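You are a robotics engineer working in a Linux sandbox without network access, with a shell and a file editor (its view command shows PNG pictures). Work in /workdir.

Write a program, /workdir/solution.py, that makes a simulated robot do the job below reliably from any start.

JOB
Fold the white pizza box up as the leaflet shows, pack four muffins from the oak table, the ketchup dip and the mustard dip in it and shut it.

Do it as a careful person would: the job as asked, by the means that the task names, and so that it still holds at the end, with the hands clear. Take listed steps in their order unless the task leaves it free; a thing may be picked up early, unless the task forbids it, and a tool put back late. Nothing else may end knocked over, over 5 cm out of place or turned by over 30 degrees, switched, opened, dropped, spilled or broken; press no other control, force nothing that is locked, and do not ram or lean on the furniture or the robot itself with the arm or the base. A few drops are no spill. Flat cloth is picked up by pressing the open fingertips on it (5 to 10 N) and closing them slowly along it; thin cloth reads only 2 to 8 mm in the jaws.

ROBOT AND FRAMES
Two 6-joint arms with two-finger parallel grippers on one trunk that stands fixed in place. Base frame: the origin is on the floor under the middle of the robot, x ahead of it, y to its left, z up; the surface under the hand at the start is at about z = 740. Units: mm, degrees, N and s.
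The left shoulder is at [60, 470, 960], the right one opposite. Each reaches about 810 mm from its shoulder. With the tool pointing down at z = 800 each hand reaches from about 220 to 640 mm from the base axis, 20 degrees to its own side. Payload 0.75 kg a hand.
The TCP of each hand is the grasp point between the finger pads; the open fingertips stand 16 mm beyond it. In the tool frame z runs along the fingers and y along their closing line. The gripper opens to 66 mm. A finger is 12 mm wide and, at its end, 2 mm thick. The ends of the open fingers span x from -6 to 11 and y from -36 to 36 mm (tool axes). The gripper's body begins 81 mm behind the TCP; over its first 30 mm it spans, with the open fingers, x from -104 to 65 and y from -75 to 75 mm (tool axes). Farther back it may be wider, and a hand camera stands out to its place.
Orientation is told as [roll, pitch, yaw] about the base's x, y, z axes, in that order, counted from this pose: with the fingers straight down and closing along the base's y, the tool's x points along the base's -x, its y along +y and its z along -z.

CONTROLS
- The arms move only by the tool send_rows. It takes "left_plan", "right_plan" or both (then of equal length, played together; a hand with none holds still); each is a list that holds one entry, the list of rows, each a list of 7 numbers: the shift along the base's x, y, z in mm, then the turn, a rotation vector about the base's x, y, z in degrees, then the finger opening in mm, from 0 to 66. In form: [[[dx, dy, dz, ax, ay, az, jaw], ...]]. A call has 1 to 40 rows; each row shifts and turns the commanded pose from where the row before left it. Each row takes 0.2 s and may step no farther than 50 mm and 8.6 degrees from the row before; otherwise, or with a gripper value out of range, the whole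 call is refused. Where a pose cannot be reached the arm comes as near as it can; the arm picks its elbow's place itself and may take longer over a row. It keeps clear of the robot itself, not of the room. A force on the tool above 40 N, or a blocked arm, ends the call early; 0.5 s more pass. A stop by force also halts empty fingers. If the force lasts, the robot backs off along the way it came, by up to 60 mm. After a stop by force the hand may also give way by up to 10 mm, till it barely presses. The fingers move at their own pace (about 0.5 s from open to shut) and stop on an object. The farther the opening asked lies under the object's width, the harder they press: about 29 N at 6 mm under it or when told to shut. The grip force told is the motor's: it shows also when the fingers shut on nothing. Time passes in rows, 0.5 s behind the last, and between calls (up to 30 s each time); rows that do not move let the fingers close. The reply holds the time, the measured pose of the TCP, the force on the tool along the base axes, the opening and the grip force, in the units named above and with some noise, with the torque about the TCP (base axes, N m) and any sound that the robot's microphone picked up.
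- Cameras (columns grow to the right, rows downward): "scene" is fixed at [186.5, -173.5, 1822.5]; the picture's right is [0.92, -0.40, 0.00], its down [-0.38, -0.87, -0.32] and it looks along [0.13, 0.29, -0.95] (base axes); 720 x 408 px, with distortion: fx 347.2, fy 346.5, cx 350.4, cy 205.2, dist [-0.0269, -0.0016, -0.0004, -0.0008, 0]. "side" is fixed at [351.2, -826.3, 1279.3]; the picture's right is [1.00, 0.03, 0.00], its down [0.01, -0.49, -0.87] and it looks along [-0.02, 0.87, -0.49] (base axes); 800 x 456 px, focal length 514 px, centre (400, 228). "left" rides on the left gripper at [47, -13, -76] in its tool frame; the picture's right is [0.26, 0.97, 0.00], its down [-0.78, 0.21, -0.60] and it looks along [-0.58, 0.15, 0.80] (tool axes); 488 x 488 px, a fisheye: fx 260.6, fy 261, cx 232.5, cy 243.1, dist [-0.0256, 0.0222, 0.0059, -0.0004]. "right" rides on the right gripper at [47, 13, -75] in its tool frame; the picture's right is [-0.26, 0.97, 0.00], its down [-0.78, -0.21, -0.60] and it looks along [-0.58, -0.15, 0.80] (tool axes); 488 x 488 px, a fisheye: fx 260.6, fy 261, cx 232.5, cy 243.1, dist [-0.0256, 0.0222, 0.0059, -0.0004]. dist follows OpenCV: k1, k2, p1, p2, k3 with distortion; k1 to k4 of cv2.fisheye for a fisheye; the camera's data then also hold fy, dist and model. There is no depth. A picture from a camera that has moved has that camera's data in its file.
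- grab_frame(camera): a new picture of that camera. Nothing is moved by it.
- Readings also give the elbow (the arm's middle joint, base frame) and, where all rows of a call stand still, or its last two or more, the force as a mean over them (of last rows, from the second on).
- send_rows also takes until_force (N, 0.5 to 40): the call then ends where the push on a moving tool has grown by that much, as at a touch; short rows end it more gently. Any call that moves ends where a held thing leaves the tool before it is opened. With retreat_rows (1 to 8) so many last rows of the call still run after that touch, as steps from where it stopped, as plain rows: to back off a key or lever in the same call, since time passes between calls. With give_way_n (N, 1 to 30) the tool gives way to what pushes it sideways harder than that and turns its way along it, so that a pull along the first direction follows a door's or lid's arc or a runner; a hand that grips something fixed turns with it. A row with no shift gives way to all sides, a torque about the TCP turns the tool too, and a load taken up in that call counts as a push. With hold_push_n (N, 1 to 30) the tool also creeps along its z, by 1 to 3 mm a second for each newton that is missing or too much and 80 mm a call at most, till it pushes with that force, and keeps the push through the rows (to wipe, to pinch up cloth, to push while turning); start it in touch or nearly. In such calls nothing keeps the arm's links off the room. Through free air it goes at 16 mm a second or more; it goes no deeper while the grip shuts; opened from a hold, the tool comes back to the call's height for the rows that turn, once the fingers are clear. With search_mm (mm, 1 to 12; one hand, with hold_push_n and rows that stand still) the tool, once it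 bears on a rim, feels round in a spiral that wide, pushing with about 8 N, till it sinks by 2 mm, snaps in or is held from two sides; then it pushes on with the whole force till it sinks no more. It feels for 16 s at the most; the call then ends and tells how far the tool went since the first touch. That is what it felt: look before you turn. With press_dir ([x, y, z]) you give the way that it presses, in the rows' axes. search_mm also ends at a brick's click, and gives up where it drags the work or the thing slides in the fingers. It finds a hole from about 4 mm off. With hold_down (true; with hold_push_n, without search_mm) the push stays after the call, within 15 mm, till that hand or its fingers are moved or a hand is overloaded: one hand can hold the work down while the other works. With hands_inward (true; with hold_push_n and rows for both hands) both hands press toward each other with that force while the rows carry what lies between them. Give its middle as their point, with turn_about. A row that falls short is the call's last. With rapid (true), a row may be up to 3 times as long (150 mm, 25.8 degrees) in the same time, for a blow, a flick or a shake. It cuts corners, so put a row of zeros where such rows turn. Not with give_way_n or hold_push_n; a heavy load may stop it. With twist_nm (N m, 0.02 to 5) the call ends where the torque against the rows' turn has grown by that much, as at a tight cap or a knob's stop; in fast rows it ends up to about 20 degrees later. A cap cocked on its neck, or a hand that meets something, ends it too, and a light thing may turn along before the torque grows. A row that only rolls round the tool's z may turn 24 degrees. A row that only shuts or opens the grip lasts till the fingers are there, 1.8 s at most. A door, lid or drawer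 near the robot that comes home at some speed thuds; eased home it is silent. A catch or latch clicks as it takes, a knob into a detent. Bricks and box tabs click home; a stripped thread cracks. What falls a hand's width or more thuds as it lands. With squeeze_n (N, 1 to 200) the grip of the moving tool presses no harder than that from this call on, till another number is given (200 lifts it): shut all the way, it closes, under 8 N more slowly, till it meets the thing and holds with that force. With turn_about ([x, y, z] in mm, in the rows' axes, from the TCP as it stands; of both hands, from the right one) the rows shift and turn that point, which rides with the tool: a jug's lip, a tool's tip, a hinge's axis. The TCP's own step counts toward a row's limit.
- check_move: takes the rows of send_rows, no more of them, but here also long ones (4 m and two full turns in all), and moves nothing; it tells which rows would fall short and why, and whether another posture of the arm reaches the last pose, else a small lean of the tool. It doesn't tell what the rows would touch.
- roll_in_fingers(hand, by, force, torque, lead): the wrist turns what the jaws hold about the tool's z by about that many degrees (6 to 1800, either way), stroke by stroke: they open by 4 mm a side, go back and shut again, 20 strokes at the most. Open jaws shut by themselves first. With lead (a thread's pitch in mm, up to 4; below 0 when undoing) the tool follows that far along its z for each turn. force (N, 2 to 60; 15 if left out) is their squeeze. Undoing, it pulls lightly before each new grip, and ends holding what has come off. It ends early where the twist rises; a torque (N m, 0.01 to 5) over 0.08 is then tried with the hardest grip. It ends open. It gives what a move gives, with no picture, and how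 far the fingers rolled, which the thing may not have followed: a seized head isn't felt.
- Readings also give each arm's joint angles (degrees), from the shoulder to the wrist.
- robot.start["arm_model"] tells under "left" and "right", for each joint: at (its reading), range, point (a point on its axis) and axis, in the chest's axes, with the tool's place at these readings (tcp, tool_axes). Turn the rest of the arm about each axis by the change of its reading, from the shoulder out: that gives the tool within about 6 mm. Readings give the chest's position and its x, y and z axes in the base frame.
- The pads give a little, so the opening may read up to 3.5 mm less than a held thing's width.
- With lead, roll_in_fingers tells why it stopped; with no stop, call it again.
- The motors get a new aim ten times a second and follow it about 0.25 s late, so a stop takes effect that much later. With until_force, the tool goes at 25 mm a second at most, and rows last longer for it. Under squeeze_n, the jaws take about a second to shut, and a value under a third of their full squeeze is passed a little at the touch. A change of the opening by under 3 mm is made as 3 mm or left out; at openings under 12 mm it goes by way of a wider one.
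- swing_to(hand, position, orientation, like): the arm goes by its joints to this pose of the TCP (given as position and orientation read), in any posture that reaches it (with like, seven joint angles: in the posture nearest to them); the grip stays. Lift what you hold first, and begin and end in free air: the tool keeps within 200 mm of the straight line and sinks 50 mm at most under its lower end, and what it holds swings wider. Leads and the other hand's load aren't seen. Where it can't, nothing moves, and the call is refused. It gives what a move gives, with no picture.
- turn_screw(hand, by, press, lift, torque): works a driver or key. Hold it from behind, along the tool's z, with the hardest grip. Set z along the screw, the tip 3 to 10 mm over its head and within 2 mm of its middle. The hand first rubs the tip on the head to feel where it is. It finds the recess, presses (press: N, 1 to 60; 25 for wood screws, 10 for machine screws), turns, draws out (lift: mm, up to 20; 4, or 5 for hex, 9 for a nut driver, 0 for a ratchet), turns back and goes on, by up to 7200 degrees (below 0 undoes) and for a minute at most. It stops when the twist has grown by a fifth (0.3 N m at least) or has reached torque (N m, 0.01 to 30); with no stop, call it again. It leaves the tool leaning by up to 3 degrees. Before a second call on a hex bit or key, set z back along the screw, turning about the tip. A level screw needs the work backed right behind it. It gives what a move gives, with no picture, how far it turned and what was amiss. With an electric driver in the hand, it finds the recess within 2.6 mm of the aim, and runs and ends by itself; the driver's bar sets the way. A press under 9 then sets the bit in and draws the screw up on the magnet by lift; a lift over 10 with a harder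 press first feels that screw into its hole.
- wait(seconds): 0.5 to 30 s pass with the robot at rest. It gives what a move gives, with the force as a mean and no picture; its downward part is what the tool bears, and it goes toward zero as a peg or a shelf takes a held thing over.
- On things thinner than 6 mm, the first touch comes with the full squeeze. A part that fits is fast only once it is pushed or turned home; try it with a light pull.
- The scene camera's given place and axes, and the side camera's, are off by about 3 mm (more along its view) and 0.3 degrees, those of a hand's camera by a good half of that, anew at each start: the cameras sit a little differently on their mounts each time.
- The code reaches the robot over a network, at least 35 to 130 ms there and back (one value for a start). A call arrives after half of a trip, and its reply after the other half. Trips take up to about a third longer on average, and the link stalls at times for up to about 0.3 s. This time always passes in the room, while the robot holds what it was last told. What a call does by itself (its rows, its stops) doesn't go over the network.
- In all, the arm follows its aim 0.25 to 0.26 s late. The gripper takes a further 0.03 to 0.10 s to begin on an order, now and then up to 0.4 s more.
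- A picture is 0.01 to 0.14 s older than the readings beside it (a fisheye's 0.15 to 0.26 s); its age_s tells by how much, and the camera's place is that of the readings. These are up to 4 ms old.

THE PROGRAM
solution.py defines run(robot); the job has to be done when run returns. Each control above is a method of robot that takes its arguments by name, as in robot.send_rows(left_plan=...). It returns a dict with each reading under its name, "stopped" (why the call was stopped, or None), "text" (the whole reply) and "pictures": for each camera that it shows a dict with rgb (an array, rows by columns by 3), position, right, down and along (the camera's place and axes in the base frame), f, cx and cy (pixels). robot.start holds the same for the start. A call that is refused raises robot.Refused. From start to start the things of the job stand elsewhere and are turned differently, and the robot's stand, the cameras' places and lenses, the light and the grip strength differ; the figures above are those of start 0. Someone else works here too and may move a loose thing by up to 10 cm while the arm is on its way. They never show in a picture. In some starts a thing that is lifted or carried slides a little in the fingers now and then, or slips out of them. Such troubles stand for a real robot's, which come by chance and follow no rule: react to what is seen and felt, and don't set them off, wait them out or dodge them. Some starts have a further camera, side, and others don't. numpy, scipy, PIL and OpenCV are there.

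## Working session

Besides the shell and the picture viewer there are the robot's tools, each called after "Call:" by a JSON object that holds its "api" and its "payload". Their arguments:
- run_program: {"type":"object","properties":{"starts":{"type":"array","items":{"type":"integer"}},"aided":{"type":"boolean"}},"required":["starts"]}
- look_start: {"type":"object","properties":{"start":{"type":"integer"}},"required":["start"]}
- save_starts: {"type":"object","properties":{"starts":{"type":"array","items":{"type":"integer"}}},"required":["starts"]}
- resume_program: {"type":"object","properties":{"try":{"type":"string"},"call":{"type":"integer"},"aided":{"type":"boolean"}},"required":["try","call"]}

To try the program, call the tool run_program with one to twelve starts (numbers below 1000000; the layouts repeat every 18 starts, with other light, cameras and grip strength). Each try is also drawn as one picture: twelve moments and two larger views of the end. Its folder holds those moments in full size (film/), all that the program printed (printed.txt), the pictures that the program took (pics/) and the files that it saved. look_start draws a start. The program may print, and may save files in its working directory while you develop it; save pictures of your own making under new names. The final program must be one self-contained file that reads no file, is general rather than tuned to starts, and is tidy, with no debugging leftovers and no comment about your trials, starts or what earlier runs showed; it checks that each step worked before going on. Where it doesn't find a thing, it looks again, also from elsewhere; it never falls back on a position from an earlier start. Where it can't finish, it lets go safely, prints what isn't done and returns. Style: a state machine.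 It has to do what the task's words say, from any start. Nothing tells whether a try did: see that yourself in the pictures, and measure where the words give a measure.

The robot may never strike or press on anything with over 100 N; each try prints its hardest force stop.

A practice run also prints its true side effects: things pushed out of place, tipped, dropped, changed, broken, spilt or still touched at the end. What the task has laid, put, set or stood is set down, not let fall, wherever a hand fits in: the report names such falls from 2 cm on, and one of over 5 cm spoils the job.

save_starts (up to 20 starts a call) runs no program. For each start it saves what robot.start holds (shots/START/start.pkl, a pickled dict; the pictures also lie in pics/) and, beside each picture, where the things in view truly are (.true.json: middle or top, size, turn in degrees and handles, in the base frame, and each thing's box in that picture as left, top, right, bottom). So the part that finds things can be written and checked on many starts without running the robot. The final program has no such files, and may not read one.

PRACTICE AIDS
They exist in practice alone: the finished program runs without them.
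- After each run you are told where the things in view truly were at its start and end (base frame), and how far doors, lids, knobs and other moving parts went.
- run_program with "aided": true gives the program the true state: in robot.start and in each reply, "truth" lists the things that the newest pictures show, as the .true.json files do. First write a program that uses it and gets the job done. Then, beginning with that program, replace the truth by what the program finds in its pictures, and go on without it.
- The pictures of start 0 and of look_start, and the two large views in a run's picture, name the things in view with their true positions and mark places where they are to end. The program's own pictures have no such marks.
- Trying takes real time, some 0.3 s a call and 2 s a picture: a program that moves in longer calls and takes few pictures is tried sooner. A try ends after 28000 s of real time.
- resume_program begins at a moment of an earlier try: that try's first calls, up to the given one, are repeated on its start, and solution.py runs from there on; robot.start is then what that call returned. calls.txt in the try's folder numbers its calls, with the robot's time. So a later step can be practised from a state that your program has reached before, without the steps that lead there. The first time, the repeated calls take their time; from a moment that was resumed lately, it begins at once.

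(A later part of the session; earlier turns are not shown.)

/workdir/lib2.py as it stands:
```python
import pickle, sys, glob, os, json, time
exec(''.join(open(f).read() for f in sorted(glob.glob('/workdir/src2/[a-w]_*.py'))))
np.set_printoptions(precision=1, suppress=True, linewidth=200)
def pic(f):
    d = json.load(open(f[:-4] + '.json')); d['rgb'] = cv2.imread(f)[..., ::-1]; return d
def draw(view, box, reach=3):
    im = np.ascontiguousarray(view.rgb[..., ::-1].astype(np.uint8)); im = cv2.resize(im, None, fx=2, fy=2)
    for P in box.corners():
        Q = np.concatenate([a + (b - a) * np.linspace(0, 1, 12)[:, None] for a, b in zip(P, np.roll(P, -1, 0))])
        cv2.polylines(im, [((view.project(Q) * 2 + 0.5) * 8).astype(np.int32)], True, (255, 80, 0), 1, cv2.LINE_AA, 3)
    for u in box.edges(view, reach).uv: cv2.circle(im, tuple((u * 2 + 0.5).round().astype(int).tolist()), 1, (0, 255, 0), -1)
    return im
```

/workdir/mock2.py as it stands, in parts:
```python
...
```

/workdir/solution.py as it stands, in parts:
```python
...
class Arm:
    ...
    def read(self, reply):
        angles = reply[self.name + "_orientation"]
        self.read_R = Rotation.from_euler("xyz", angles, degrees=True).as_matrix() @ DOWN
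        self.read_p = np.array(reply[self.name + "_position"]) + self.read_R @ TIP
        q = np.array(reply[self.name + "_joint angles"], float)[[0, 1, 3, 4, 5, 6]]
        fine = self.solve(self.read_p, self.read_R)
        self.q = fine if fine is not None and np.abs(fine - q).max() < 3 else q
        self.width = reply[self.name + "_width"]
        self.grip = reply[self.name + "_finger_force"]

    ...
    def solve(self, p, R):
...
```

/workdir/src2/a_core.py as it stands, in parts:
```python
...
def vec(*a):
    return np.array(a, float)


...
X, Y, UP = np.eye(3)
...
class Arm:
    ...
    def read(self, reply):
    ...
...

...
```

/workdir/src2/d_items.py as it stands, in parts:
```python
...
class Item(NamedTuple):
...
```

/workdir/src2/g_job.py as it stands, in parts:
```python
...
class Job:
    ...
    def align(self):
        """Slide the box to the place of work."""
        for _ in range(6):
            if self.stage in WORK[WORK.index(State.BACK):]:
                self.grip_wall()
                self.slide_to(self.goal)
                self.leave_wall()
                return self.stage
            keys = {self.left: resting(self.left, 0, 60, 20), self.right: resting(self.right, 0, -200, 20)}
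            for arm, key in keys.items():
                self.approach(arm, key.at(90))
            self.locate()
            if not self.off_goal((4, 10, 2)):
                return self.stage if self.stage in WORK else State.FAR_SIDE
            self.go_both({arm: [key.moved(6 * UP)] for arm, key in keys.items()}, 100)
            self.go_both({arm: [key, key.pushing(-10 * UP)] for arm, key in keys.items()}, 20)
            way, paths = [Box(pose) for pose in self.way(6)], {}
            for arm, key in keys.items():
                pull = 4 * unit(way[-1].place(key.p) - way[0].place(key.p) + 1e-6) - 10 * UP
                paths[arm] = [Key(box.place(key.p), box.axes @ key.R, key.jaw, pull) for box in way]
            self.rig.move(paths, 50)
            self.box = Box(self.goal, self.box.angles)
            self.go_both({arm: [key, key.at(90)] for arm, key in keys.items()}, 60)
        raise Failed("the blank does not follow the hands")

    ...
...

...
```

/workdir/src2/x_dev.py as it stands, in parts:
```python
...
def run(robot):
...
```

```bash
        self.slide_to((380, 20, 3))
        self.locate("back")
        rest = self.box.angles["back"]
        self.bend(self.right, "flap", grip, 110, 62, 5, 200)
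        self.leave_wall()
        return State.PACK

    # -- packing

    def hand_for(self, item):
        return self.left if item.point[1] > self.goal[1] else self.right

    def gripping(self, point, ground, heading, lean):
        """The key with open jaws about an item at this point; all but the result is in the base frame."""
        R = frame(leaning(heading, lean), rz(heading) @ Y)
        return Key(self.box.local(vec(*point, ground + 19) + 10 * R[:, 2]), self.box.axes.T @ R, 66)

    def grasp(self, arm, item):
        """The heading and the lean for taking an item: as upright as the reach allows, clear of its neighbours."""
        options = []
        for lean in range(5, 55, 5):
            for veer in (0, 30, -30, 60, -60):
                heading = arm.heading(item.point) + veer
                key = self.world(self.gripping(item.point, TABLE, heading, lean))
                if arm.reaches(key.p, key.R) and arm.reaches(key.p + 80 * UP, key.R):
                    fingers = item.point + np.outer((40, -40), key.R[:2, 1])
                    room = min([np.hypot(*(fingers - other.point).T).min() for other in self.items if other is not item],
                               default=50)
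                    options.append((lean + abs(veer) / 30 + 2 * max(0, 42 - room), heading, lean))
        check(options, f"the {item.kind} is out of reach")
        return min(options)[1:]

    def headroom(self, arm):
        """The height at which a hand passes over the box on its side."""
        return 80 if arm is self.left else max(80, np.concatenate(self.box.corners())[:, 2].max() - FLOOR + 35)

    def pick(self, arm, item):
        """Find an item again from right above and take it. Returns it and the hand's lean."""
        clear = self.headroom(arm)
        for _ in range(4):
            heading, lean = self.grasp(arm, item)
            self.approach(arm, self.gripping(item.point, TABLE, heading, lean).moved(45 * UP), clear)
            self.rig.wait(0.5)
            self.items = [other for other in self.items if other is not item]
            seen = [new for new in find_items(self.rig.look(arm), item.point - 120, item.point + 120)
                    if new.kind == item.kind and all(np.hypot(*(new.point - other.point)) > 30 for other in self.items)]
            check(seen, f"the {item.kind} is gone from its place")
            was, item = item, min(seen, key=lambda new: np.hypot(*(new.point - item.point)))
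            self.items.append(item)
            if np.hypot(*(item.point - was.point)) < 10:
                break
            clear = 50
        key = self.gripping(item.point, TABLE, heading, lean)
        self.go(arm, [key.moved(40 * UP), key], 60)
        self.go(arm, [key.opened(0)] * 4, 60, squeeze_n=SQUEEZE[item.kind])
        check(38 < arm.width < 56, f"the fingers missed the {item.kind}")
        self.items.pop()
        return item, lean

    def put(self, arm, way, key):
        """Carry an item along these keys and set it down."""
        self.go(arm, [k.opened(0) for k in (*way, key.at(45))], 120, carrying=True)
        check(arm.width > 30, "an item slipped out of the fingers")
        self.go(arm, [key.opened(0)] * 2, 40, carrying=True)
        check(arm.width > 30, "an item slipped out of the fingers")
        key = key.opened(min(arm.width + 8, 66))
        self.go(arm, [key] * 3, 40, squeeze_n=200)
        self.go(arm, [key.at(80)], 80)

    def set_aside(self, arm, item, lean):
        """Set the item in this hand on the nearest free spot of the table that is handy for packing."""
        spots = np.mgrid[230:620:10, -640:560:10].reshape(2, -1).T.astype(float)
        reach = np.hypot(*(spots - arm.shoulder[:2]).T)
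        spots = spots[(reach > 260) & (reach < 540) & (self.table.room(spots) > 45) & (spots[:, 0] > self.edge + 45)]
        check(len(spots), "there is no room on the table")
        apart = np.min([np.hypot(*(spots - other.point).T) for other in self.items] + [np.full(len(spots), 85)], 0)
        cost = np.hypot(*(spots - item.point).T) + 20 * (85 - apart) + 50 * np.maximum(0, 15 - self.leeway(spots))
        spot = spots[cost.argmin()]
        key = self.gripping(spot, TABLE, arm.heading(spot), lean)
        self.put(arm, [self.here(arm).at(50), key.at(50)], key)
        self.items.append(Item(item.kind, spot))

    def pack(self):
        """Pack the items one by one, those that need the most reach first."""
        while self.items:
            item = max(self.items, key=lambda item: (self.hand_for(item) is self.right,
                                                     np.hypot(*(item.point - self.hand_for(item).shoulder[:2]))))
            arm = self.hand_for(item)
            self.approach(self.other(arm), self.aside(self.other(arm)), self.headroom(self.other(arm)))
            self.locate("back")
            slot, most = next(slot for slot in SLOTS[::-arm.sign] if slot[0] not in self.packed)
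            item, lean = self.pick(arm, item)
            if lean > most:
                self.set_aside(arm, item, lean)
                continue
            key = self.gripping(self.box.place((*slot, 0))[:2], FLOOR, self.box.pose[2], lean)
            high = self.headroom(arm)
            over = [key.at(high).moved(-200 * Y), key.at(110).moved(-50 * Y)] if arm is self.right else []
            self.put(arm, [self.here(arm).at(high), *over, key.at(80)], key)
            self.packed[slot] = item
        return State.SHUT

    def aside(self, arm):
        """Where a hand waits, looking at the box, while the other one packs."""
        return resting(arm, 0, 240, 0).at(130) if arm is self.left else prodding(-420, 230, 50, jaw=60)

    # -- shutting

    def shut(self):
        """Raise the lid and bring it down with the right hand while the left one tucks the flap in."""
        left, right = self.arms
        self.approach(right, self.aside(right), self.headroom(right))
        self.approach(left, pegging(150, 110))
        self.locate("back")
        self.hold(left, pegging(90, 63), 15)
        self.go(right, [prodding(-380, 100, 68)], 120)
        self.go(right, [under_lid(a, r) for a, r in (
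            (26, 215), (35, 215), (45, 215), (55, 212), (65, 205), (75, 180), (85, 140))], 80)
        self.go(right, [cupping(90, 0, 0, 62, 65), cupping(80, 0, 40, 55, 62), cupping(70, 2)], 50)
        self.go(right, [cupping(rise, 3) for rise in (55, 45, 35, 27, 23)], 30)
        self.go(left, [pegging(90, 63), pegging(90, 70), pegging(170, 80)], 80)
        self.box.angles.update(back=90, lid=60)
        self.locate("lid", "flap", scan=np.arange(44, 74, 1.5))
        rise = 90 - self.box.angles["lid"]
        hinge = vec(-96.6, 55.3) + rz(rise)[:2, :2] @ (183.4, 0)

        def on_flap(angle, force=3):
            R = rz(rise - angle)[:2, :2]
            return pegging(*(hinge + R @ (30, 3.5)), R @ (0, -force))

        self.go(left, [on_flap(45, 0).moved(30 * Y), on_flap(45, 0)], 80)
        self.go(left, [on_flap(angle) for angle in (62, 74, 86, 98, 110)], 30)
        self.go_both({left: [pegging(77, 92, (-3, 0)), pegging(81, 76, (-3, 0)), pegging(84, 66, (-2, 0))],
                      right: [cupping(rise, 4) for rise in (16, 10, 5)]}, 20)
        self.go(left, [pegging(110, 75), pegging(110, 110), pegging(72, 110)], 60)
        self.go_both({left: [pegging(72, 80), pegging(74, 63, (0, -3)), pegging(74, 63, (0, -8))],
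                      right: [cupping(3, 3), cupping(0, 2), cupping(0, 2)]}, 20)
        self.rig.wait(10)
        self.go(right, [cupping(0), cupping(0).moved(vec(0, -60, 60))], 60)
        self.go(left, [pegging(74, 63), pegging(100, 130), pegging(230, 110)], 60)
        self.box.angles.update(back=88, lid=92, flap=87)
        self.locate("lid", scan=np.arange(40, 96, 1.5))
        check(self.box.angles["back"] + self.box.angles["lid"] > 176, "the lid does not stay shut")
        self.park()
        return State.DONE


def run(robot):
    Job(robot).run()
E
python3 - <<'P'
s=open('/workdir/src2/a_core.py').read()
s=s.replace("import re\nfrom typing","import re\nfrom collections import Counter\nfrom contextlib import suppress\nfrom enum import Enum\nfrom typing").replace("gaussian_filter1d, ","")
s=s.replace('''    def camera(self, q, cal=None):''','''    def reaches(self, p, R):
        """Whether the arm gets to a pose without stretching straight."""
        q = self.joints(p, R)
        return q is not None and q[2] > 40

    def heading(self, p):
        return atand(p[1] - self.shoulder[1], p[0] - self.shoulder[0])

    def camera(self, q, cal=None):''')
open('/workdir/src2/a_core.py','w').write(s)
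P
cat > src2/x_dev.py <<'E'


# ---- development only
import pickle, base64, sys, time
np.set_printoptions(precision=1, suppress=True, linewidth=220)
LOG = open('log.txt', 'w')
def say(*a): print(re.sub(r' +', ' ', ' '.join(map(str, a))).replace('[ ', '[').replace('. ', ' ').replace('.]', ']'), file=LOG, flush=True)
TRUE = {'left side': ('side', 1), 'right side': ('side', -1), 'left front ear': ('ear', 1, 1), 'left back ear': ('ear', 1, -1), 'right front ear': ('ear', -1, 1),
        'right back ear': ('ear', -1, -1), 'front wall': 'front', 'wall top': 'rim', 'inner wall': 'inner', 'back wall': 'back', 'lid': 'lid', 'lid flap': 'flap',
        'left lid wing': ('wing', 1), 'right lid wing': ('wing', -1)}
def short(n): return n if isinstance(n, str) else n[0] + 'FN'[n[1] < 0] + ('fb'[n[2] < 0] if len(n) > 2 else '')
class Spy:
    def __init__(s, robot): s.robot = robot; s.start = robot.start; s.Refused = robot.Refused; s.n = 0; s.angles = {}; s.shown = {}; s.box = None; s.things = []; s.t = 0; s.job = None; s.told = None
    def __getattr__(s, name):
        def call(**k):
            r = getattr(s.robot, name)(**k); s.n += 1; s.t = r.get('time_s', s.t); s.last = r
            if r.get('truth') is not None:
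                s.things = [(t['name'][:4], *t['centre'], t['tilt']) for t in r['truth'] if t['name'] == 'muffin' or 'dip' in t['name']]
            for t in r.get('truth') or []:
                if 'now' in t and t['name'][16:] in TRUE and t['name'].startswith('white'): s.angles[TRUE[t['name'][16:]]] = t['now']
                if t['name'] == 'white pizza box': s.box = vec(*t['centre'][:2], t['yaw'] % 360 - 180, t['tilt'])
            for l in r['text'].split('\n'):
                if name != 'grab_frame' and l and not re.match('time_s|left_|right_|chest|stopped|.*joints allow', l): say('   >>', s.n, l[:160])
            if r.get('stopped'): say('   STOP', s.n, r['stopped'][:150])
            if name != 'grab_frame' and s.job and s.job.state.name in VERBOSE: s.tell(name[:4], [a for a in s.job.arms if a.name + '_plan' in k], r)
            return r
        return call
    def news(s):
        d = {short(k): v for k, v in s.angles.items() if abs(v - s.shown.get(k, 0)) > 1.5}
        s.shown.update({k: v for k, v in s.angles.items() if short(k) in d})
        out = ' '.join('%s=%.0f' % kv for kv in d.items())
        if s.box is not None and (s.told is None or np.abs(s.box - s.told).max() > 1.5): s.told = s.box; out += ' box %s' % s.box
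        return out
    def tell(s, tag, arms, r):
        out = ''
        for a in arms:
            b = Arm.__new__(Arm); b.__dict__.update(a.__dict__); b.read(r); B = s.job.box
            out += ' %s %s off %s w%.1f f%.0f F%s' % (a.name[0], B.local(a.pose(a.aim)[0]).round(), (b.pose()[0] - a.pose(a.aim)[0]) @ B.axes, b.width, b.grip, (vec(*r[a.name + '_force']) @ B.axes).round())
        f = sys._getframe(); line = 0
        while f:
            if f.f_code.co_name == s.job.state.name.lower() or f.f_code.co_name in ('fold_side', 'bend', 'pick', 'put'): line = line or f.f_lineno
            f = f.f_back
        if arms or tag == 'wait': say('  ', s.n, 'L%d' % line, out, s.news())
VERBOSE, UNTIL, RESUME = (), None, None
def run(robot):
    spy = Spy(robot)
    if RESUME:
        job = Job.__new__(Job); d, rig, arms, spy.n, first = pickle.loads(base64.b64decode(RESUME)); job.__dict__.update(d)
        job.rig = Rig.__new__(Rig); job.rig.__dict__.update(rig); job.rig.robot = spy
        job.left, job.right = job.arms = job.rig.arms = [Arm.__new__(Arm) for a in arms]
        for a, d in zip(job.arms, arms): a.__dict__.update(d)
        job.box = Box(*job.box); job.stage = State[job.stage]; job.failures = Counter({State[k]: v for k, v in job.failures.items()})
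        job.items = [Item(*i) for i in job.items]; job.packed = {k: Item(*i) for k, i in job.packed.items()}
        if job.table: t = Table.__new__(Table); t.corner = job.table[0]; t.distance = cv2.imdecode(job.table[1], 0).astype(float); job.table = t
        Job.first = State[first]
    else: job = Job(spy)
    spy.job = job; job.state = State.CALIBRATE
    def keep(state):
        d = {k: v for k, v in job.__dict__.items() if k not in ('rig', 'left', 'right', 'arms', 'state') and not callable(v)}
        d.update(box=(job.box.pose, job.box.angles), stage=job.stage.name, failures={k.name: v for k, v in job.failures.items()}, items=[tuple(i) for i in job.items], packed={k: tuple(i) for k, i in job.packed.items()},
                 table=job.table and (job.table.corner, cv2.imencode('.png', job.table.distance.clip(0, 60).astype(np.uint8))[1]))
        pickle.dump((d, {k: v for k, v in job.rig.__dict__.items() if k not in ('robot', 'arms')}, [a.__dict__ for a in job.arms], spy.n, state.name), open('st_%d.pkl' % spy.n, 'wb'))
    def wrap(state):
        f = getattr(job, state.name.lower())
        def g():
            if state.name == UNTIL: keep(state); say('UNTIL', spy.n); return State.DONE
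            job.state = state; keep(state); say('==', state.name, 'call', spy.n, 't', round(spy.t), spy.news())
            try: out = f()
            except Failed as e: say('!! FAILED', spy.n, e, spy.news()); raise
            if state.name == 'CALIBRATE': say('   edge', job.edge, 'pose', job.box.pose, spy.box)
            if state.name in ('SURVEY', 'CLEAR'): say('   goal', job.goal, [(i.kind[:4], *i.point.round().astype(int).tolist()) for i in job.items])
            return out
        setattr(job, state.name.lower(), g)
    for state in ORDER[:-1]: wrap(state)
    if RESUME and Job.first is not State.CALIBRATE:
        real = job.calibrate
        def once(): job.calibrate = real; return Job.first
        job.calibrate = once
    seen = []; look = job.rig.look
    def looked(arm=None):
        v = look(arm); seen.append((spy.n, arm.name if arm else 'scene', v.R, v.p, arm and v.width, job.box.pose.copy(), dict(job.box.angles), spy.box, dict(spy.angles), spy.things)); pickle.dump(seen, open('views.pkl', 'wb')); return v
    job.rig.look = looked
    match = Box.match
    def matched(box, views, reach=2.0):
        out = match(box, views, reach); f = sys._getframe(1)
        if f.f_code.co_name in ('locate', 'find_box'):
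            free = f.f_locals.get('free', ())
            say('   fit', spy.n, box.pose, 'd', box.pose - spy.box[:3] if spy.box is not None else '', *['%s %.1f/%s' % (short(n), box.angles[n], spy.angles.get(n)) for n in free], *['%d/%d' % match(box, [v], reach) for v in views])
        return out
    Box.match = matched
    t0 = time.time(); job.run(); say('END', spy.n, round(spy.t), 's; real', round(time.time() - t0), spy.news(), [(n, *job.box.local(vec(x, y, z)).round().astype(int).tolist(), t) for n, x, y, z, t in spy.things])
E
cat > mk2.sh <<'E'
#!/bin/bash
# mk2.sh ['python settings'] [st_N.pkl] : dev build;  mk2.sh final : the finished program
cd /workdir
if [ "$1" = final ]; then cat src2/[a-w]_*.py > solution.py; else
cat src2/[a-x]_*.py > solution.py; echo "$1" >> solution.py
[ -n "$2" ] && echo "RESUME = '$(base64 -w0 $2)'" >> solution.py; fi
python3 -m py_compile solution.py
E
chmod +x mk2.sh
cat > mock2.py <<'E'
"""Dry run of the job with ideal arms: reach and clearances.  python3 mock2.py [x ...]"""
exec(open('/workdir/lib2.py').read())
from scipy.spatial import cKDTree
m = open('/workdir/mock.py').read(); exec(m[m.index('def boxpts'):m.index('class Mock')])
def dry(x, start=4, dy=0, dth=0, items=None, pose=None, first='FAR_SIDE', quiet=False):
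    st = pickle.load(open(f'/workdir/shots/{start}/start.pkl', 'rb'))
    class Robot:
        class Refused(Exception): pass
    r = Robot(); r.start = st; job = Job(r); rig = job.rig; seen = set(); stats = dict(n=0, t=0)
    job.goal = vec(x, 20, 0); job.edge = 230; job.box = Box(pose if pose is not None else job.goal + (0, dy, dth))
    job.items = items or [Item('muffin', vec(*p)) for p in ((606, 378), (495, 370), (330, 407), (416, 418))] + [Item('ketchup', vec(380, -469)), Item('mustard', vec(643, -231))]
    class T:
        def room(s, xy): return np.minimum(np.minimum(480 - xy[:, 1], xy[:, 1] + 590), 600 - xy[:, 0])
    job.table = T()
    def where():
        f = sys._getframe(); out = []
        while f:
            if f.f_code.co_name in Job.__dict__ and f.f_code.co_name not in ('go', 'go_both'): out.append('%s:%d' % (f.f_code.co_name, f.f_lineno))
            f = f.f_back
        return ' '.join(out[::-1])
    def play(aims, **o):
        worst = dict(hands=999, table=999, platform=999); Q = []; stats['n'] += 1
        for k in range(len(next(iter(aims.values())))):
            C = []; stats['t'] += 0.2
            for a in rig.arms:
                if a in aims: a.row(*aims[a][k]); a.q = a.aim; a.width = a.jaw; Q.append(a.aim)
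                p, R = a.pose(a.aim); H = hand(a.jaw, a.sign); P = H @ R.T + p; C.append(P)
                worst['table'] = min(worst['table'], P[H[:, 2] < -20, 2].min() - 740)
                worst['platform'] = min(worst['platform'], np.hypot(np.maximum(P[:, 0] - 145, 0), np.maximum(P[:, 2] - 830, 0)).min())
            if k % 2 == 0: worst['hands'] = min(worst['hands'], cKDTree(C[0][::3]).query(C[1][::3])[0].min())
        bad = {k: round(v) for k, v in worst.items() if v < dict(hands=25, table=5, platform=15)[k]}; Q = np.array(Q)
        if Q[:, 4].min() < 12 or Q[:, 4].max() > 118: bad['j5'] = (round(Q[:, 4].min()), round(Q[:, 4].max()))
        if Q[:, 2].min() < 30: bad['j3'] = round(Q[:, 2].min())
        if np.abs(Q[:, 5]).max() > 163: bad['j6'] = round(np.abs(Q[:, 5]).max())
        if 'approach' not in where() and len(aims) == 1 and np.ptp(Q[:, 5]) > 175: bad['spin'] = round(np.ptp(Q[:, 5]))
        if bad and not quiet: print('  ', where(), bad)
    def swing(arm, key):
        aim = arm.joints(key.p, key.R); globals()['check'](aim is not None, 'cannot reach swing'); arm.restart(aim); arm.q = aim
    def chk(c, t):
        if not c and 'reach' in t: print('   FAIL', where(), t); raise Failed(t)
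    globals()['check'] = chk; rig.play = play; rig.swing = swing; rig.wait = lambda s: stats.update(t=stats['t'] + s); rig.look = lambda a=None: None
    job.locate = lambda *a, **k: None
    pick = job.pick
    def picking(arm, item): globals()['find_items'] = lambda *a: [Item(item.kind, item.point.copy())]; return pick(arm, item)
    job.pick = picking; job.park(); state = State[first]
    if first == 'FAR_SIDE': job.align()  if not job.off_goal((4, 10, 2)) else None
    try:
        while state is not State.DONE and not (first != 'FAR_SIDE' and state is State.FAR_SIDE):
            if state in WORK: job.stage = state
            state = getattr(job, state.name.lower())()
    except Failed: pass
    print(x, dy, dth, state.name, stats['n'], round(stats['t']))
    return job
if __name__ == '__main__':
    for x in sys.argv[1:] or ['392']: dry(float(x))
E
./mk2.sh && time python3 mock2.py 392 375 411
```

```text
   far_side:1166 fold_side:1195 {'hands': 18}
   far_side:1166 fold_side:1197 {'hands': 18}
   near_side:1170 fold_side:1195 {'hands': 23}
   near_side:1170 fold_side:1197 {'hands': 22}
   wings:1358 bend:1230 approach:986 {'j6': 166}
   wings:1358 bend:1234 {'spin': 212}
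   FAIL pack:1460 pick:1410 approach:986 the right hand cannot reach [ 645. -230.  959.]
392.0 0 0 PACK 125 491
   far_side:1166 fold_side:1195 {'hands': 18}
   far_side:1166 fold_side:1197 {'hands': 18}
   near_side:1170 fold_side:1194 {'platform': 11}
   near_side:1170 fold_side:1195 {'hands': 23, 'platform': 15}
   near_side:1170 fold_side:1197 {'hands': 22}
   wings:1358 bend:1230 approach:986 {'j6': 166}
   wings:1358 bend:1234 {'spin': 212}
   FAIL pack:1460 pick:1410 approach:986 the right hand cannot reach [ 645. -230.  959.]
375.0 0 0 PACK 125 491
   far_side:1166 fold_side:1195 {'hands': 18}
   far_side:1166 fold_side:1197 {'hands': 18}
   near_side:1170 fold_side:1195 {'hands': 23}
   near_side:1170 fold_side:1197 {'hands': 22}
   wings:1358 bend:1230 approach:986 {'j6': 166}
   wings:1358 bend:1234 {'spin': 212}
   FAIL pack:1460 pick:1410 approach:986 the right hand cannot reach [ 645. -230.  959.]
411.0 0 0 PACK 125 490
real	0m15.919s
user	0m15.664s
sys	0m0.151s
```

```bash
cd /workdir; python3 - <<'P'
s=open('src2/g_job.py').read()
s=s.replace("if arm.reaches(key.p, key.R) and arm.reaches(key.p + 80 * UP, key.R):","if arm.reaches(key.p, key.R) and arm.reaches(key.p + self.headroom(arm) * UP, key.R):")
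open('src2/g_job.py','w').write(s)
P
./mk2.sh; cat > tmp/t_mock.py <<'E'
__name__='x'; exec(open('/workdir/mock2.py').read())
def layout(s):
    th={}
    for f in glob.glob(f'/workdir/shots/{s}/pics/*.true.json'):
        for t in json.load(open(f))['things']:
            if 'centre' in t and 'moves' not in t: th[(t['name'],tuple(t['centre'][:2]))]=t
    box=[t for k,t in th.items() if k[0]=='white pizza box'][0]
    return vec(*box['centre'][:2], box['yaw']%360-180), [Item(k[0].split()[0], vec(*k[1])) for k in th if k[0]=='muffin' or 'dip' in k[0]]
if len(sys.argv) > 1:
  for s in range(18):
    pose, items = layout(s); old = [tuple(i.point) for i in items]
    job = dry(392, pose=pose, items=items, first='CLEAR'); print(s, [(i.kind[:4], *i.point.astype(int).tolist()) for i in job.items if tuple(i.point) not in old])
E
python3 mock2.py 392 | tail -8; python3 tmp/t_mock.py 1 2>&1 | tail -60
```

```text
   far_side:1166 fold_side:1195 {'hands': 18}
   far_side:1166 fold_side:1197 {'hands': 18}
   near_side:1170 fold_side:1195 {'hands': 23}
   near_side:1170 fold_side:1197 {'hands': 22}
   wings:1358 bend:1230 approach:986 {'j6': 166}
   wings:1358 bend:1234 {'spin': 212}
392.0 0 0 DONE 188 626
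392 0 0 FAR_SIDE 24 37
0 [('ketc', 370, -440), ('must', 550, -380)]
392 0 0 FAR_SIDE 8 16
1 []
   align:1143 {'j5': (11, 76)}
   align:1144 {'j5': (10, 69)}
   align:1149 {'j5': (10, 68)}
392 0 0 FAR_SIDE 16 25
2 [('ketc', 340, -440)]
392 0 0 FAR_SIDE 32 43
3 [('muff', 300, 310), ('muff', 390, 310), ('muff', 480, 310)]
392 0 0 FAR_SIDE 8 15
4 []
392 0 0 FAR_SIDE 24 33
5 [('muff', 500, 310), ('muff', 320, 310)]
392 0 0 FAR_SIDE 16 25
6 [('muff', 320, 310)]
392 0 0 FAR_SIDE 8 15
7 []
   align:1143 {'j5': (10, 77)}
   align:1144 {'j5': (9, 70)}
   align:1149 {'j5': (9, 69)}
392 0 0 FAR_SIDE 32 47
8 [('muff', 350, 310), ('muff', 440, 310), ('muff', 310, 390)]
392 0 0 FAR_SIDE 24 34
9 [('ketc', 550, -380), ('must', 330, -440)]
392 0 0 FAR_SIDE 16 26
10 [('ketc', 320, -520)]
392 0 0 FAR_SIDE 40 51
11 [('muff', 510, 300), ('muff', 300, 310), ('muff', 390, 310), ('ketc', 320, -440)]
392 0 0 FAR_SIDE 24 35
12 [('ketc', 400, -440), ('must', 320, -480)]
392 0 0 FAR_SIDE 16 25
13 [('ketc', 350, -440)]
392 0 0 FAR_SIDE 16 25
14 [('muff', 320, 420)]
392 0 0 FAR_SIDE 24 33
15 [('muff', 460, 310), ('muff', 550, 260)]
392 0 0 FAR_SIDE 16 25
16 [('muff', 330, 310)]
392 0 0 FAR_SIDE 16 24
17 [('ketc', 360, -440)]
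```

```bash
cd /workdir; sed -i 's/self.right: resting(self.right, 0, -200, 20)}/self.right: resting(self.right, 0, -200, 8)}/' src2/g_job.py; ./mk2.sh 'VERBOSE = [s.name for s in State]'; cat > lg.sh <<'E'
#!/bin/bash
# lg.sh RUN [regex to keep] : brief log of a run
cd /workdir; for d in runs/$1*; do echo "## $d"; grep -E "${2:-^==|!!|STOP|>>|fit|edge|goal|END|UNTIL}" $d/log.txt | cut -c1-${W:-170}; grep -v '^$' $d/printed.txt | tail -${P:-3} | cut -c1-250; done
E
chmod +x lg.sh
```

```text
(no output)
```

Call:
{"api": "run_program", "payload": {"starts": [4,9,16], "aided": true}}

```text
start 4: the program crashed; ended at 0 s after 0 calls; force stops 0; side effects: none; picture: runs/062_start4/film.png
truly, at the start (base frame, mm): white pizza box middle [400.0, 115.0, 741.0], turned 175.0 degrees; muffin middle [606.0, 378.0, 756.0], turned 129.0 degrees; white pizza box inside top [400.0, 113.0, 743.0], turned 175.0 degrees; muffin middle [495.0, 370.0, 756.0], turned 60.0 degrees; muffin middle [330.0, 407.0, 756.0], turned -29.0 degrees; muffin middle [416.0, 418.0, 756.0], turned 14.0 degrees; ketchup dip middle [380.0, -469.0, 755.0], turned 65.0 degrees; mustard dip middle [643.0, -231.0, 755.0], turned -150.0 degrees; white pizza box inner wall middle [417.0, 303.0, 741.0], turned to -0.0 degrees (shut 90.0, open 0.0); white pizza box wall top middle [414.0, 271.0, 741.0], turned to -0.0 degrees (shut 90.0, open 0.0); white pizza box front wall middle [411.0, 240.0, 741.0], turned to -0.0 degrees (shut 90.0, open 0.0); white pizza box right front ear middle [291.0, 247.0, 741.0], turned to -0.0 degrees (shut 90.0, open 0.0); white pizza box right back ear middle [270.0, 3.0, 741.0], turned to 0.0 degrees (shut 90.0, open 0.0); white pizza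 box right lid wing middle [270.0, -124.0, 741.0], turned to 0.0 degrees (shut 90.0, open 0.0); white pizza box left front ear middle [530.0, 227.0, 741.0], turned to -0.0 degrees (shut 90.0, open 0.0); white pizza box back wall middle [389.0, -10.0, 741.0], turned to -0.0 degrees (shut 90.0, open 0.0)
truly, at the end (base frame, mm): white pizza box middle [400.0, 115.0, 741.0], turned 175.0 degrees; muffin middle [606.0, 378.0, 756.0], turned 129.0 degrees; white pizza box inside top [400.0, 113.0, 743.0], turned 175.0 degrees; muffin middle [495.0, 370.0, 756.0], turned 60.0 degrees; muffin middle [330.0, 407.0, 756.0], turned -29.0 degrees; muffin middle [416.0, 418.0, 756.0], turned 14.0 degrees; ketchup dip middle [380.0, -469.0, 755.0], turned 65.0 degrees; mustard dip middle [643.0, -231.0, 755.0], turned -150.0 degrees; white pizza box inner wall middle [417.0, 303.0, 741.0], turned to -0.0 degrees (shut 90.0, open 0.0); white pizza box wall top middle [414.0, 271.0, 741.0], turned to -0.0 degrees (shut 90.0, open 0.0); white pizza box front wall middle [411.0, 240.0, 741.0], turned to -0.0 degrees (shut 90.0, open 0.0); white pizza box right front ear middle [291.0, 247.0, 741.0], turned to -0.0 degrees (shut 90.0, open 0.0); white pizza box right back ear middle [270.0, 3.0, 741.0], turned to 0.0 degrees (shut 90.0, open 0.0); white pizza box right lid wing middle [270.0, -124.0, 741.0], turned to 0.0 degrees (shut 90.0, open 0.0); white pizza box left front ear middle [530.0, 227.0, 741.0], turned to -0.0 degrees (shut 90.0, open 0.0); white pizza box back wall middle [389.0, -10.0, 741.0], turned to -0.0 degrees (shut 90.0, open 0.0)
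truly, parts that move: white pizza box inner wall turns from 90 (shut) to 0 (open) degrees: -0 at the start, -0 to -0 on the way, -0 at the end; white pizza box wall top turns from 90 (shut) to 0 (open) degrees: -0 at the start, -0 to -0 on the way, -0 at the end; white pizza box front wall turns from 90 (shut) to 0 (open) degrees: -0 at the start, -0 to -0 on the way, -0 at the end; white pizza box right front ear turns from 90 (shut) to 0 (open) degrees: -0 at the start, -0 to -0 on the way, -0 at the end; white pizza box right back ear turns from 90 (shut) to 0 (open) degrees: 0 at the start, 0 to 0 on the way, 0 at the end; white pizza box right lid wing turns from 90 (shut) to 0 (open) degrees: 0 at the start, 0 to 0 on the way, 0 at the end; white pizza box left front ear turns from 90 (shut) to 0 (open) degrees: -0 at the start, -0 to -0 on the way, -0 at the end; white pizza box back wall turns from 90 (shut) to 0 (open) degrees: -0 at the start, -0 to -0 on the way, -0 at the end
Traceback (most recent call last):
  File "solution.py", line 1608, in run
    t0 = time.time(); job.run(); say('END', spy.n, round(spy.t), 's; real', round(time.time() - t0), spy.news(), [(n, *job.box.local(vec(x, y, z)).round().astype(int).tolist(), t) for n, x, y, z, t in spy.things])
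                      ~~~~~~~^^
  File "solution.py", line 955, in run
    state = getattr(self, state.name.lower())()
  File "solution.py", line 1584, in g
    job.state = state; keep(state); say('==', state.name, 'call', spy.n, 't', round(spy.t), spy.news())
                       ~~~~^^^^^^^
  File "solution.py", line 1579, in keep
    pickle.dump((d, {k: v for k, v in job.rig.__dict__.items() if k not in ('robot', 'arms')}, [a.__dict__ for a in job.arms], spy.n, state.name), open('st_%d.pkl' % spy.n, 'wb'))
    ~~~~~~~~~~~^^^^^^^^^^^^^^^^^^^^^^^^^^^^^^^^^^^^^^^^^^^^^^^^^^^^^^^^^^^^^^^^^^^^^^^^^^^^^^^^^^^^^^^^^^^^^^^^^^^^^^^^^^^^^^^^^^^^^^^^^^^^^^^^^^^^^^^^^^^^^^^^^^^^^^^^^^^^^^^^^^^^
AttributeError: Can't get local object 'run.<locals>.looked'

start 9: the program crashed; ended at 0 s after 0 calls; force stops 0; side effects: none; picture: runs/062_start9/film.png
truly, at the start (base frame, mm): white pizza box middle [429.0, 92.0, 741.0], turned 176.0 degrees; muffin middle [238.0, 367.0, 756.0], turned -42.0 degrees; white pizza box inside top [429.0, 90.0, 743.0], turned 176.0 degrees; muffin middle [571.0, 343.0, 756.0], turned 78.0 degrees; muffin middle [442.0, 392.0, 756.0], turned 61.0 degrees; muffin middle [368.0, 365.0, 756.0], turned 8.0 degrees; ketchup dip middle [501.0, -332.0, 755.0], turned -119.0 degrees; mustard dip middle [326.0, -380.0, 755.0], turned 131.0 degrees; white pizza box right back ear middle [301.0, -22.0, 741.0], turned to 0.0 degrees (shut 90.0, open 0.0); white pizza box back wall middle [421.0, -33.0, 741.0], turned to -0.0 degrees (shut 90.0, open 0.0); white pizza box right lid wing middle [303.0, -149.0, 741.0], turned to 0.0 degrees (shut 90.0, open 0.0); white pizza box lid middle [412.0, -153.0, 741.0], turned to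 0.0 degrees (shut 90.0, open 0.0); white pizza box right front ear middle [318.0, 223.0, 741.0], turned to -0.0 degrees (shut 90.0, open 0.0); white pizza box right side middle [309.0, 100.0, 741.0], turned to 0.0 degrees (shut 90.0, open 0.0); white pizza box inner wall middle [442.0, 280.0, 741.0], turned to -0.0 degrees (shut 90.0, open 0.0); white pizza box wall top middle [440.0, 249.0, 741.0], turned to -0.0 degrees (shut 90.0, open 0.0)
truly, at the end (base frame, mm): white pizza box middle [429.0, 92.0, 741.0], turned 176.0 degrees; muffin middle [238.0, 367.0, 756.0], turned -42.0 degrees; white pizza box inside top [429.0, 90.0, 743.0], turned 176.0 degrees; muffin middle [571.0, 343.0, 756.0], turned 78.0 degrees; muffin middle [442.0, 392.0, 756.0], turned 61.0 degrees; muffin middle [368.0, 365.0, 756.0], turned 8.0 degrees; ketchup dip middle [501.0, -332.0, 755.0], turned -119.0 degrees; mustard dip middle [326.0, -380.0, 755.0], turned 131.0 degrees; white pizza box right back ear middle [301.0, -22.0, 741.0], turned to 0.0 degrees (shut 90.0, open 0.0); white pizza box back wall middle [421.0, -33.0, 741.0], turned to -0.0 degrees (shut 90.0, open 0.0); white pizza box right lid wing middle [303.0, -149.0, 741.0], turned to 0.0 degrees (shut 90.0, open 0.0); white pizza box lid middle [412.0, -153.0, 741.0], turned to 0.0 degrees (shut 90.0, open 0.0); white pizza box right front ear middle [318.0, 223.0, 741.0], turned to -0.0 degrees (shut 90.0, open 0.0); white pizza box right side middle [309.0, 100.0, 741.0], turned to 0.0 degrees (shut 90.0, open 0.0); white pizza box inner wall middle [442.0, 280.0, 741.0], turned to -0.0 degrees (shut 90.0, open 0.0); white pizza box wall top middle [440.0, 249.0, 741.0], turned to -0.0 degrees (shut 90.0, open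 0.0)
truly, parts that move: white pizza box right back ear turns from 90 (shut) to 0 (open) degrees: 0 at the start, 0 to 0 on the way, 0 at the end; white pizza box back wall turns from 90 (shut) to 0 (open) degrees: -0 at the start, -0 to -0 on the way, -0 at the end; white pizza box right lid wing turns from 90 (shut) to 0 (open) degrees: 0 at the start, 0 to 0 on the way, 0 at the end; white pizza box lid turns from 90 (shut) to 0 (open) degrees: 0 at the start, 0 to 0 on the way, 0 at the end; white pizza box right front ear turns from 90 (shut) to 0 (open) degrees: -0 at the start, -0 to -0 on the way, -0 at the end; white pizza box right side turns from 90 (shut) to 0 (open) degrees: 0 at the start, 0 to 0 on the way, 0 at the end; white pizza box inner wall turns from 90 (shut) to 0 (open) degrees: -0 at the start, -0 to -0 on the way, -0 at the end; white pizza box wall top turns from 90 (shut) to 0 (open) degrees: -0 at the start, -0 to -0 on the way, -0 at the end
Traceback (most recent call last):
  File "solution.py", line 1608, in run
    t0 = time.time(); job.run(); say('END', spy.n, round(spy.t), 's; real', round(time.time() - t0), spy.news(), [(n, *job.box.local(vec(x, y, z)).round().astype(int).tolist(), t) for n, x, y, z, t in spy.things])
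                      ~~~~~~~^^
  File "solution.py", line 955, in run
    state = getattr(self, state.name.lower())()
  File "solution.py", line 1584, in g
    job.state = state; keep(state); say('==', state.name, 'call', spy.n, 't', round(spy.t), spy.news())
                       ~~~~^^^^^^^
  File "solution.py", line 1579, in keep
    pickle.dump((d, {k: v for k, v in job.rig.__dict__.items() if k not in ('robot', 'arms')}, [a.__dict__ for a in job.arms], spy.n, state.name), open('st_%d.pkl' % spy.n, 'wb'))
    ~~~~~~~~~~~^^^^^^^^^^^^^^^^^^^^^^^^^^^^^^^^^^^^^^^^^^^^^^^^^^^^^^^^^^^^^^^^^^^^^^^^^^^^^^^^^^^^^^^^^^^^^^^^^^^^^^^^^^^^^^^^^^^^^^^^^^^^^^^^^^^^^^^^^^^^^^^^^^^^^^^^^^^^^^^^^^^^
AttributeError: Can't get local object 'run.<locals>.looked'

start 16: the program crashed; ended at 0 s after 0 calls; force stops 0; side effects: none; picture: runs/062_start16/film.png
truly, at the start (base frame, mm): white pizza box middle [460.0, 38.0, 741.0], turned 172.0 degrees; muffin middle [617.0, 272.0, 756.0], turned 129.0 degrees; white pizza box inside top [460.0, 37.0, 743.0], turned 172.0 degrees; muffin middle [265.0, 222.0, 756.0], turned -3.0 degrees; muffin middle [256.0, 363.0, 756.0], turned -19.0 degrees; muffin middle [419.0, 312.0, 756.0], turned 56.0 degrees; ketchup dip middle [356.0, -483.0, 755.0], turned -23.0 degrees; mustard dip middle [440.0, -423.0, 755.0], turned 85.0 degrees; white pizza box inner wall middle [487.0, 225.0, 741.0], turned to -0.0 degrees (shut 90.0, open 0.0); white pizza box right front ear middle [358.0, 177.0, 741.0], turned to -0.0 degrees (shut 90.0, open 0.0); white pizza box wall top middle [482.0, 194.0, 741.0], turned to -0.0 degrees (shut 90.0, open 0.0); white pizza box front wall middle [478.0, 162.0, 741.0], turned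 to -0.0 degrees (shut 90.0, open 0.0); white pizza box right back ear middle [324.0, -66.0, 741.0], turned to 0.0 degrees (shut 90.0, open 0.0); white pizza box right side middle [341.0, 55.0, 741.0], turned to 0.0 degrees (shut 90.0, open 0.0); white pizza box right lid wing middle [316.0, -193.0, 741.0], turned to 0.0 degrees (shut 90.0, open 0.0); white pizza box back wall middle [442.0, -86.0, 741.0], turned to -0.0 degrees (shut 90.0, open 0.0)
truly, at the end (base frame, mm): white pizza box middle [460.0, 38.0, 741.0], turned 172.0 degrees; muffin middle [617.0, 272.0, 756.0], turned 129.0 degrees; white pizza box inside top [460.0, 37.0, 743.0], turned 172.0 degrees; muffin middle [265.0, 222.0, 756.0], turned -3.0 degrees; muffin middle [256.0, 363.0, 756.0], turned -19.0 degrees; muffin middle [419.0, 312.0, 756.0], turned 56.0 degrees; ketchup dip middle [356.0, -483.0, 755.0], turned -23.0 degrees; mustard dip middle [440.0, -423.0, 755.0], turned 85.0 degrees; white pizza box inner wall middle [487.0, 225.0, 741.0], turned to -0.0 degrees (shut 90.0, open 0.0); white pizza box right front ear middle [358.0, 177.0, 741.0], turned to -0.0 degrees (shut 90.0, open 0.0); white pizza box wall top middle [482.0, 194.0, 741.0], turned to -0.0 degrees (shut 90.0, open 0.0); white pizza box front wall middle [478.0, 162.0, 741.0], turned to -0.0 degrees (shut 90.0, open 0.0); white pizza box right back ear middle [324.0, -66.0, 741.0], turned to 0.0 degrees (shut 90.0, open 0.0); white pizza box right side middle [341.0, 55.0, 741.0], turned to 0.0 degrees (shut 90.0, open 0.0); white pizza box right lid wing middle [316.0, -193.0, 741.0], turned to 0.0 degrees (shut 90.0, open 0.0); white pizza box back wall middle [442.0, -86.0, 741.0], turned to -0.0 degrees (shut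 90.0, open 0.0)
truly, parts that move: white pizza box inner wall turns from 90 (shut) to 0 (open) degrees: -0 at the start, -0 to -0 on the way, -0 at the end; white pizza box right front ear turns from 90 (shut) to 0 (open) degrees: -0 at the start, -0 to -0 on the way, -0 at the end; white pizza box wall top turns from 90 (shut) to 0 (open) degrees: -0 at the start, -0 to -0 on the way, -0 at the end; white pizza box front wall turns from 90 (shut) to 0 (open) degrees: -0 at the start, -0 to -0 on the way, -0 at the end; white pizza box right back ear turns from 90 (shut) to 0 (open) degrees: 0 at the start, 0 to 0 on the way, 0 at the end; white pizza box right side turns from 90 (shut) to 0 (open) degrees: 0 at the start, 0 to 0 on the way, 0 at the end; white pizza box right lid wing turns from 90 (shut) to 0 (open) degrees: 0 at the start, 0 to 0 on the way, 0 at the end; white pizza box back wall turns from 90 (shut) to 0 (open) degrees: -0 at the start, -0 to -0 on the way, -0 at the end
Traceback (most recent call last):
  File "solution.py", line 1608, in run
    t0 = time.time(); job.run(); say('END', spy.n, round(spy.t), 's; real', round(time.time() - t0), spy.news(), [(n, *job.box.local(vec(x, y, z)).round().astype(int).tolist(), t) for n, x, y, z, t in spy.things])
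                      ~~~~~~~^^
  File "solution.py", line 955, in run
    state = getattr(self, state.name.lower())()
  File "solution.py", line 1584, in g
    job.state = state; keep(state); say('==', state.name, 'call', spy.n, 't', round(spy.t), spy.news())
                       ~~~~^^^^^^^
  File "solution.py", line 1579, in keep
    pickle.dump((d, {k: v for k, v in job.rig.__dict__.items() if k not in ('robot', 'arms')}, [a.__dict__ for a in job.arms], spy.n, state.name), open('st_%d.pkl' % spy.n, 'wb'))
    ~~~~~~~~~~~^^^^^^^^^^^^^^^^^^^^^^^^^^^^^^^^^^^^^^^^^^^^^^^^^^^^^^^^^^^^^^^^^^^^^^^^^^^^^^^^^^^^^^^^^^^^^^^^^^^^^^^^^^^^^^^^^^^^^^^^^^^^^^^^^^^^^^^^^^^^^^^^^^^^^^^^^^^^^^^^^^^^
AttributeError: Can't get local object 'run.<locals>.looked'
```

```bash
cd /workdir; python3 - <<'P'
s=open('src2/x_dev.py').read()
s=s.replace("if k not in ('robot', 'arms')}","if k not in ('robot', 'arms', 'look')}")
s=s.replace("t0 = time.time(); job.run(); say(","t0 = time.time()\n    try: job.run()\n    except Exception: say('!! CRASH', __import__('traceback').format_exc())\n    say(")
open('src2/x_dev.py','w').write(s)
P
cat > smoke.py <<'E'
"""Runs solution.py against a stub that replays run 022's pictures: catches plain bugs."""
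import pickle, os, glob, json, cv2, numpy as np
from scipy.spatial.transform import Rotation
os.makedirs('/workdir/tmp/mock', exist_ok=True); src = open('/workdir/solution.py').read(); os.chdir('/workdir/tmp/mock')
G = {}; exec(compile(src, 'solution.py', 'exec'), G)
st = pickle.load(open('/workdir/shots/4/start.pkl', 'rb')); truth = json.load(open('/workdir/shots/4/pics/000_scene.true.json'))['things']
def pic(f):
    d = json.load(open(f[:-4] + '.json')); d['rgb'] = cv2.imread(f)[..., ::-1]; return d
class Stub:
    class Refused(Exception): pass
    start = st
    def __init__(s):
        s.r = dict(st, truth=truth); s.k = dict(left=0, right=0); s.pose = {}; s.arm = {n: G['Arm'](n, st) for n in ('left', 'right')}
        for n in s.arm: s.pose[n] = (np.array(st[n + '_position']), s.arm[n].read_R)
    def reply(s):
        for n, (p, R) in s.pose.items():
            q = s.arm[n].solve(p + R @ G['TIP'], R)
            if q is not None: s.r.update({n + '_position': p, n + '_orientation': Rotation.from_matrix(R @ G['DOWN']).as_euler('xyz', degrees=True), n + '_joint angles': np.insert(q, 2, 0)})
        s.r['text'] = ''; return dict(s.r)
    def send_rows(s, **k):
        json.dumps(k)
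        for n in s.pose:
            for row in k.get(n + '_plan', [[]])[0]:
                p, R = s.pose[n]; s.pose[n] = (p + row[:3], G['turn'](row[3:6]) @ R); s.r[n + '_width'] = row[6]
        return s.reply()
    def swing_to(s, hand, position, orientation, like):
        s.pose[hand] = (np.array(position), Rotation.from_euler('xyz', orientation, degrees=True).as_matrix() @ G['DOWN']); return s.reply()
    def wait(s, seconds): return s.reply()
    def grab_frame(s, camera):
        fs = sorted(glob.glob(f'/workdir/runs/022_start4/pics/*_{camera}.png'))[1:]
        if camera != 'scene': s.k[camera] += 1; fs = [fs[min(s.k[camera] - 1, len(fs) - 1)]]
        return dict(s.reply(), pictures={camera: pic(fs[0])})
G['run'](Stub())
if os.path.exists('log.txt'): os.system("grep -v '^ [0-9]* L' log.txt | head -${N:-12} | cut -c1-170; grep -A30 CRASH log.txt | cut -c1-170")
E
./mk2.sh 'VERBOSE = [s.name for s in State]'; python3 smoke.py
```

```text
== CALIBRATE call 0 t 0 
 fit 3 [400.1 112.3 -4.8] d [0.1 -2.7 0.2] 432/436
 edge 239.0 pose [402.7 114.2 -5 ] [400 115 -5 0]
== SURVEY call 30 t 0 
!! FAILED 41 not found: ketchup 
== RECOVER call 41 t 0 
 fit 50 [402.7 114.2 -5 ] d [2.7 -0.8 0 ] 431/436
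== SURVEY call 50 t 0 
!! FAILED 61 not found: ketchup 
== RECOVER call 61 t 0 
 fit 70 [402.7 114.2 -5 ] d [2.7 -0.8 0 ] 431/436
== SURVEY call 70 t 0 
Could not find the muffins and the dips: not found: ketchup. Not done: fold up the far side, fold up the near side, fold in the back ears, fold in the front ears, fold up the front wall, roll the front wall over, press the tabs into their slots, fold up the back wall, fold in the lid's wings, fold in the lid's flap, pack the muffins and the dips, shut the lid.
```

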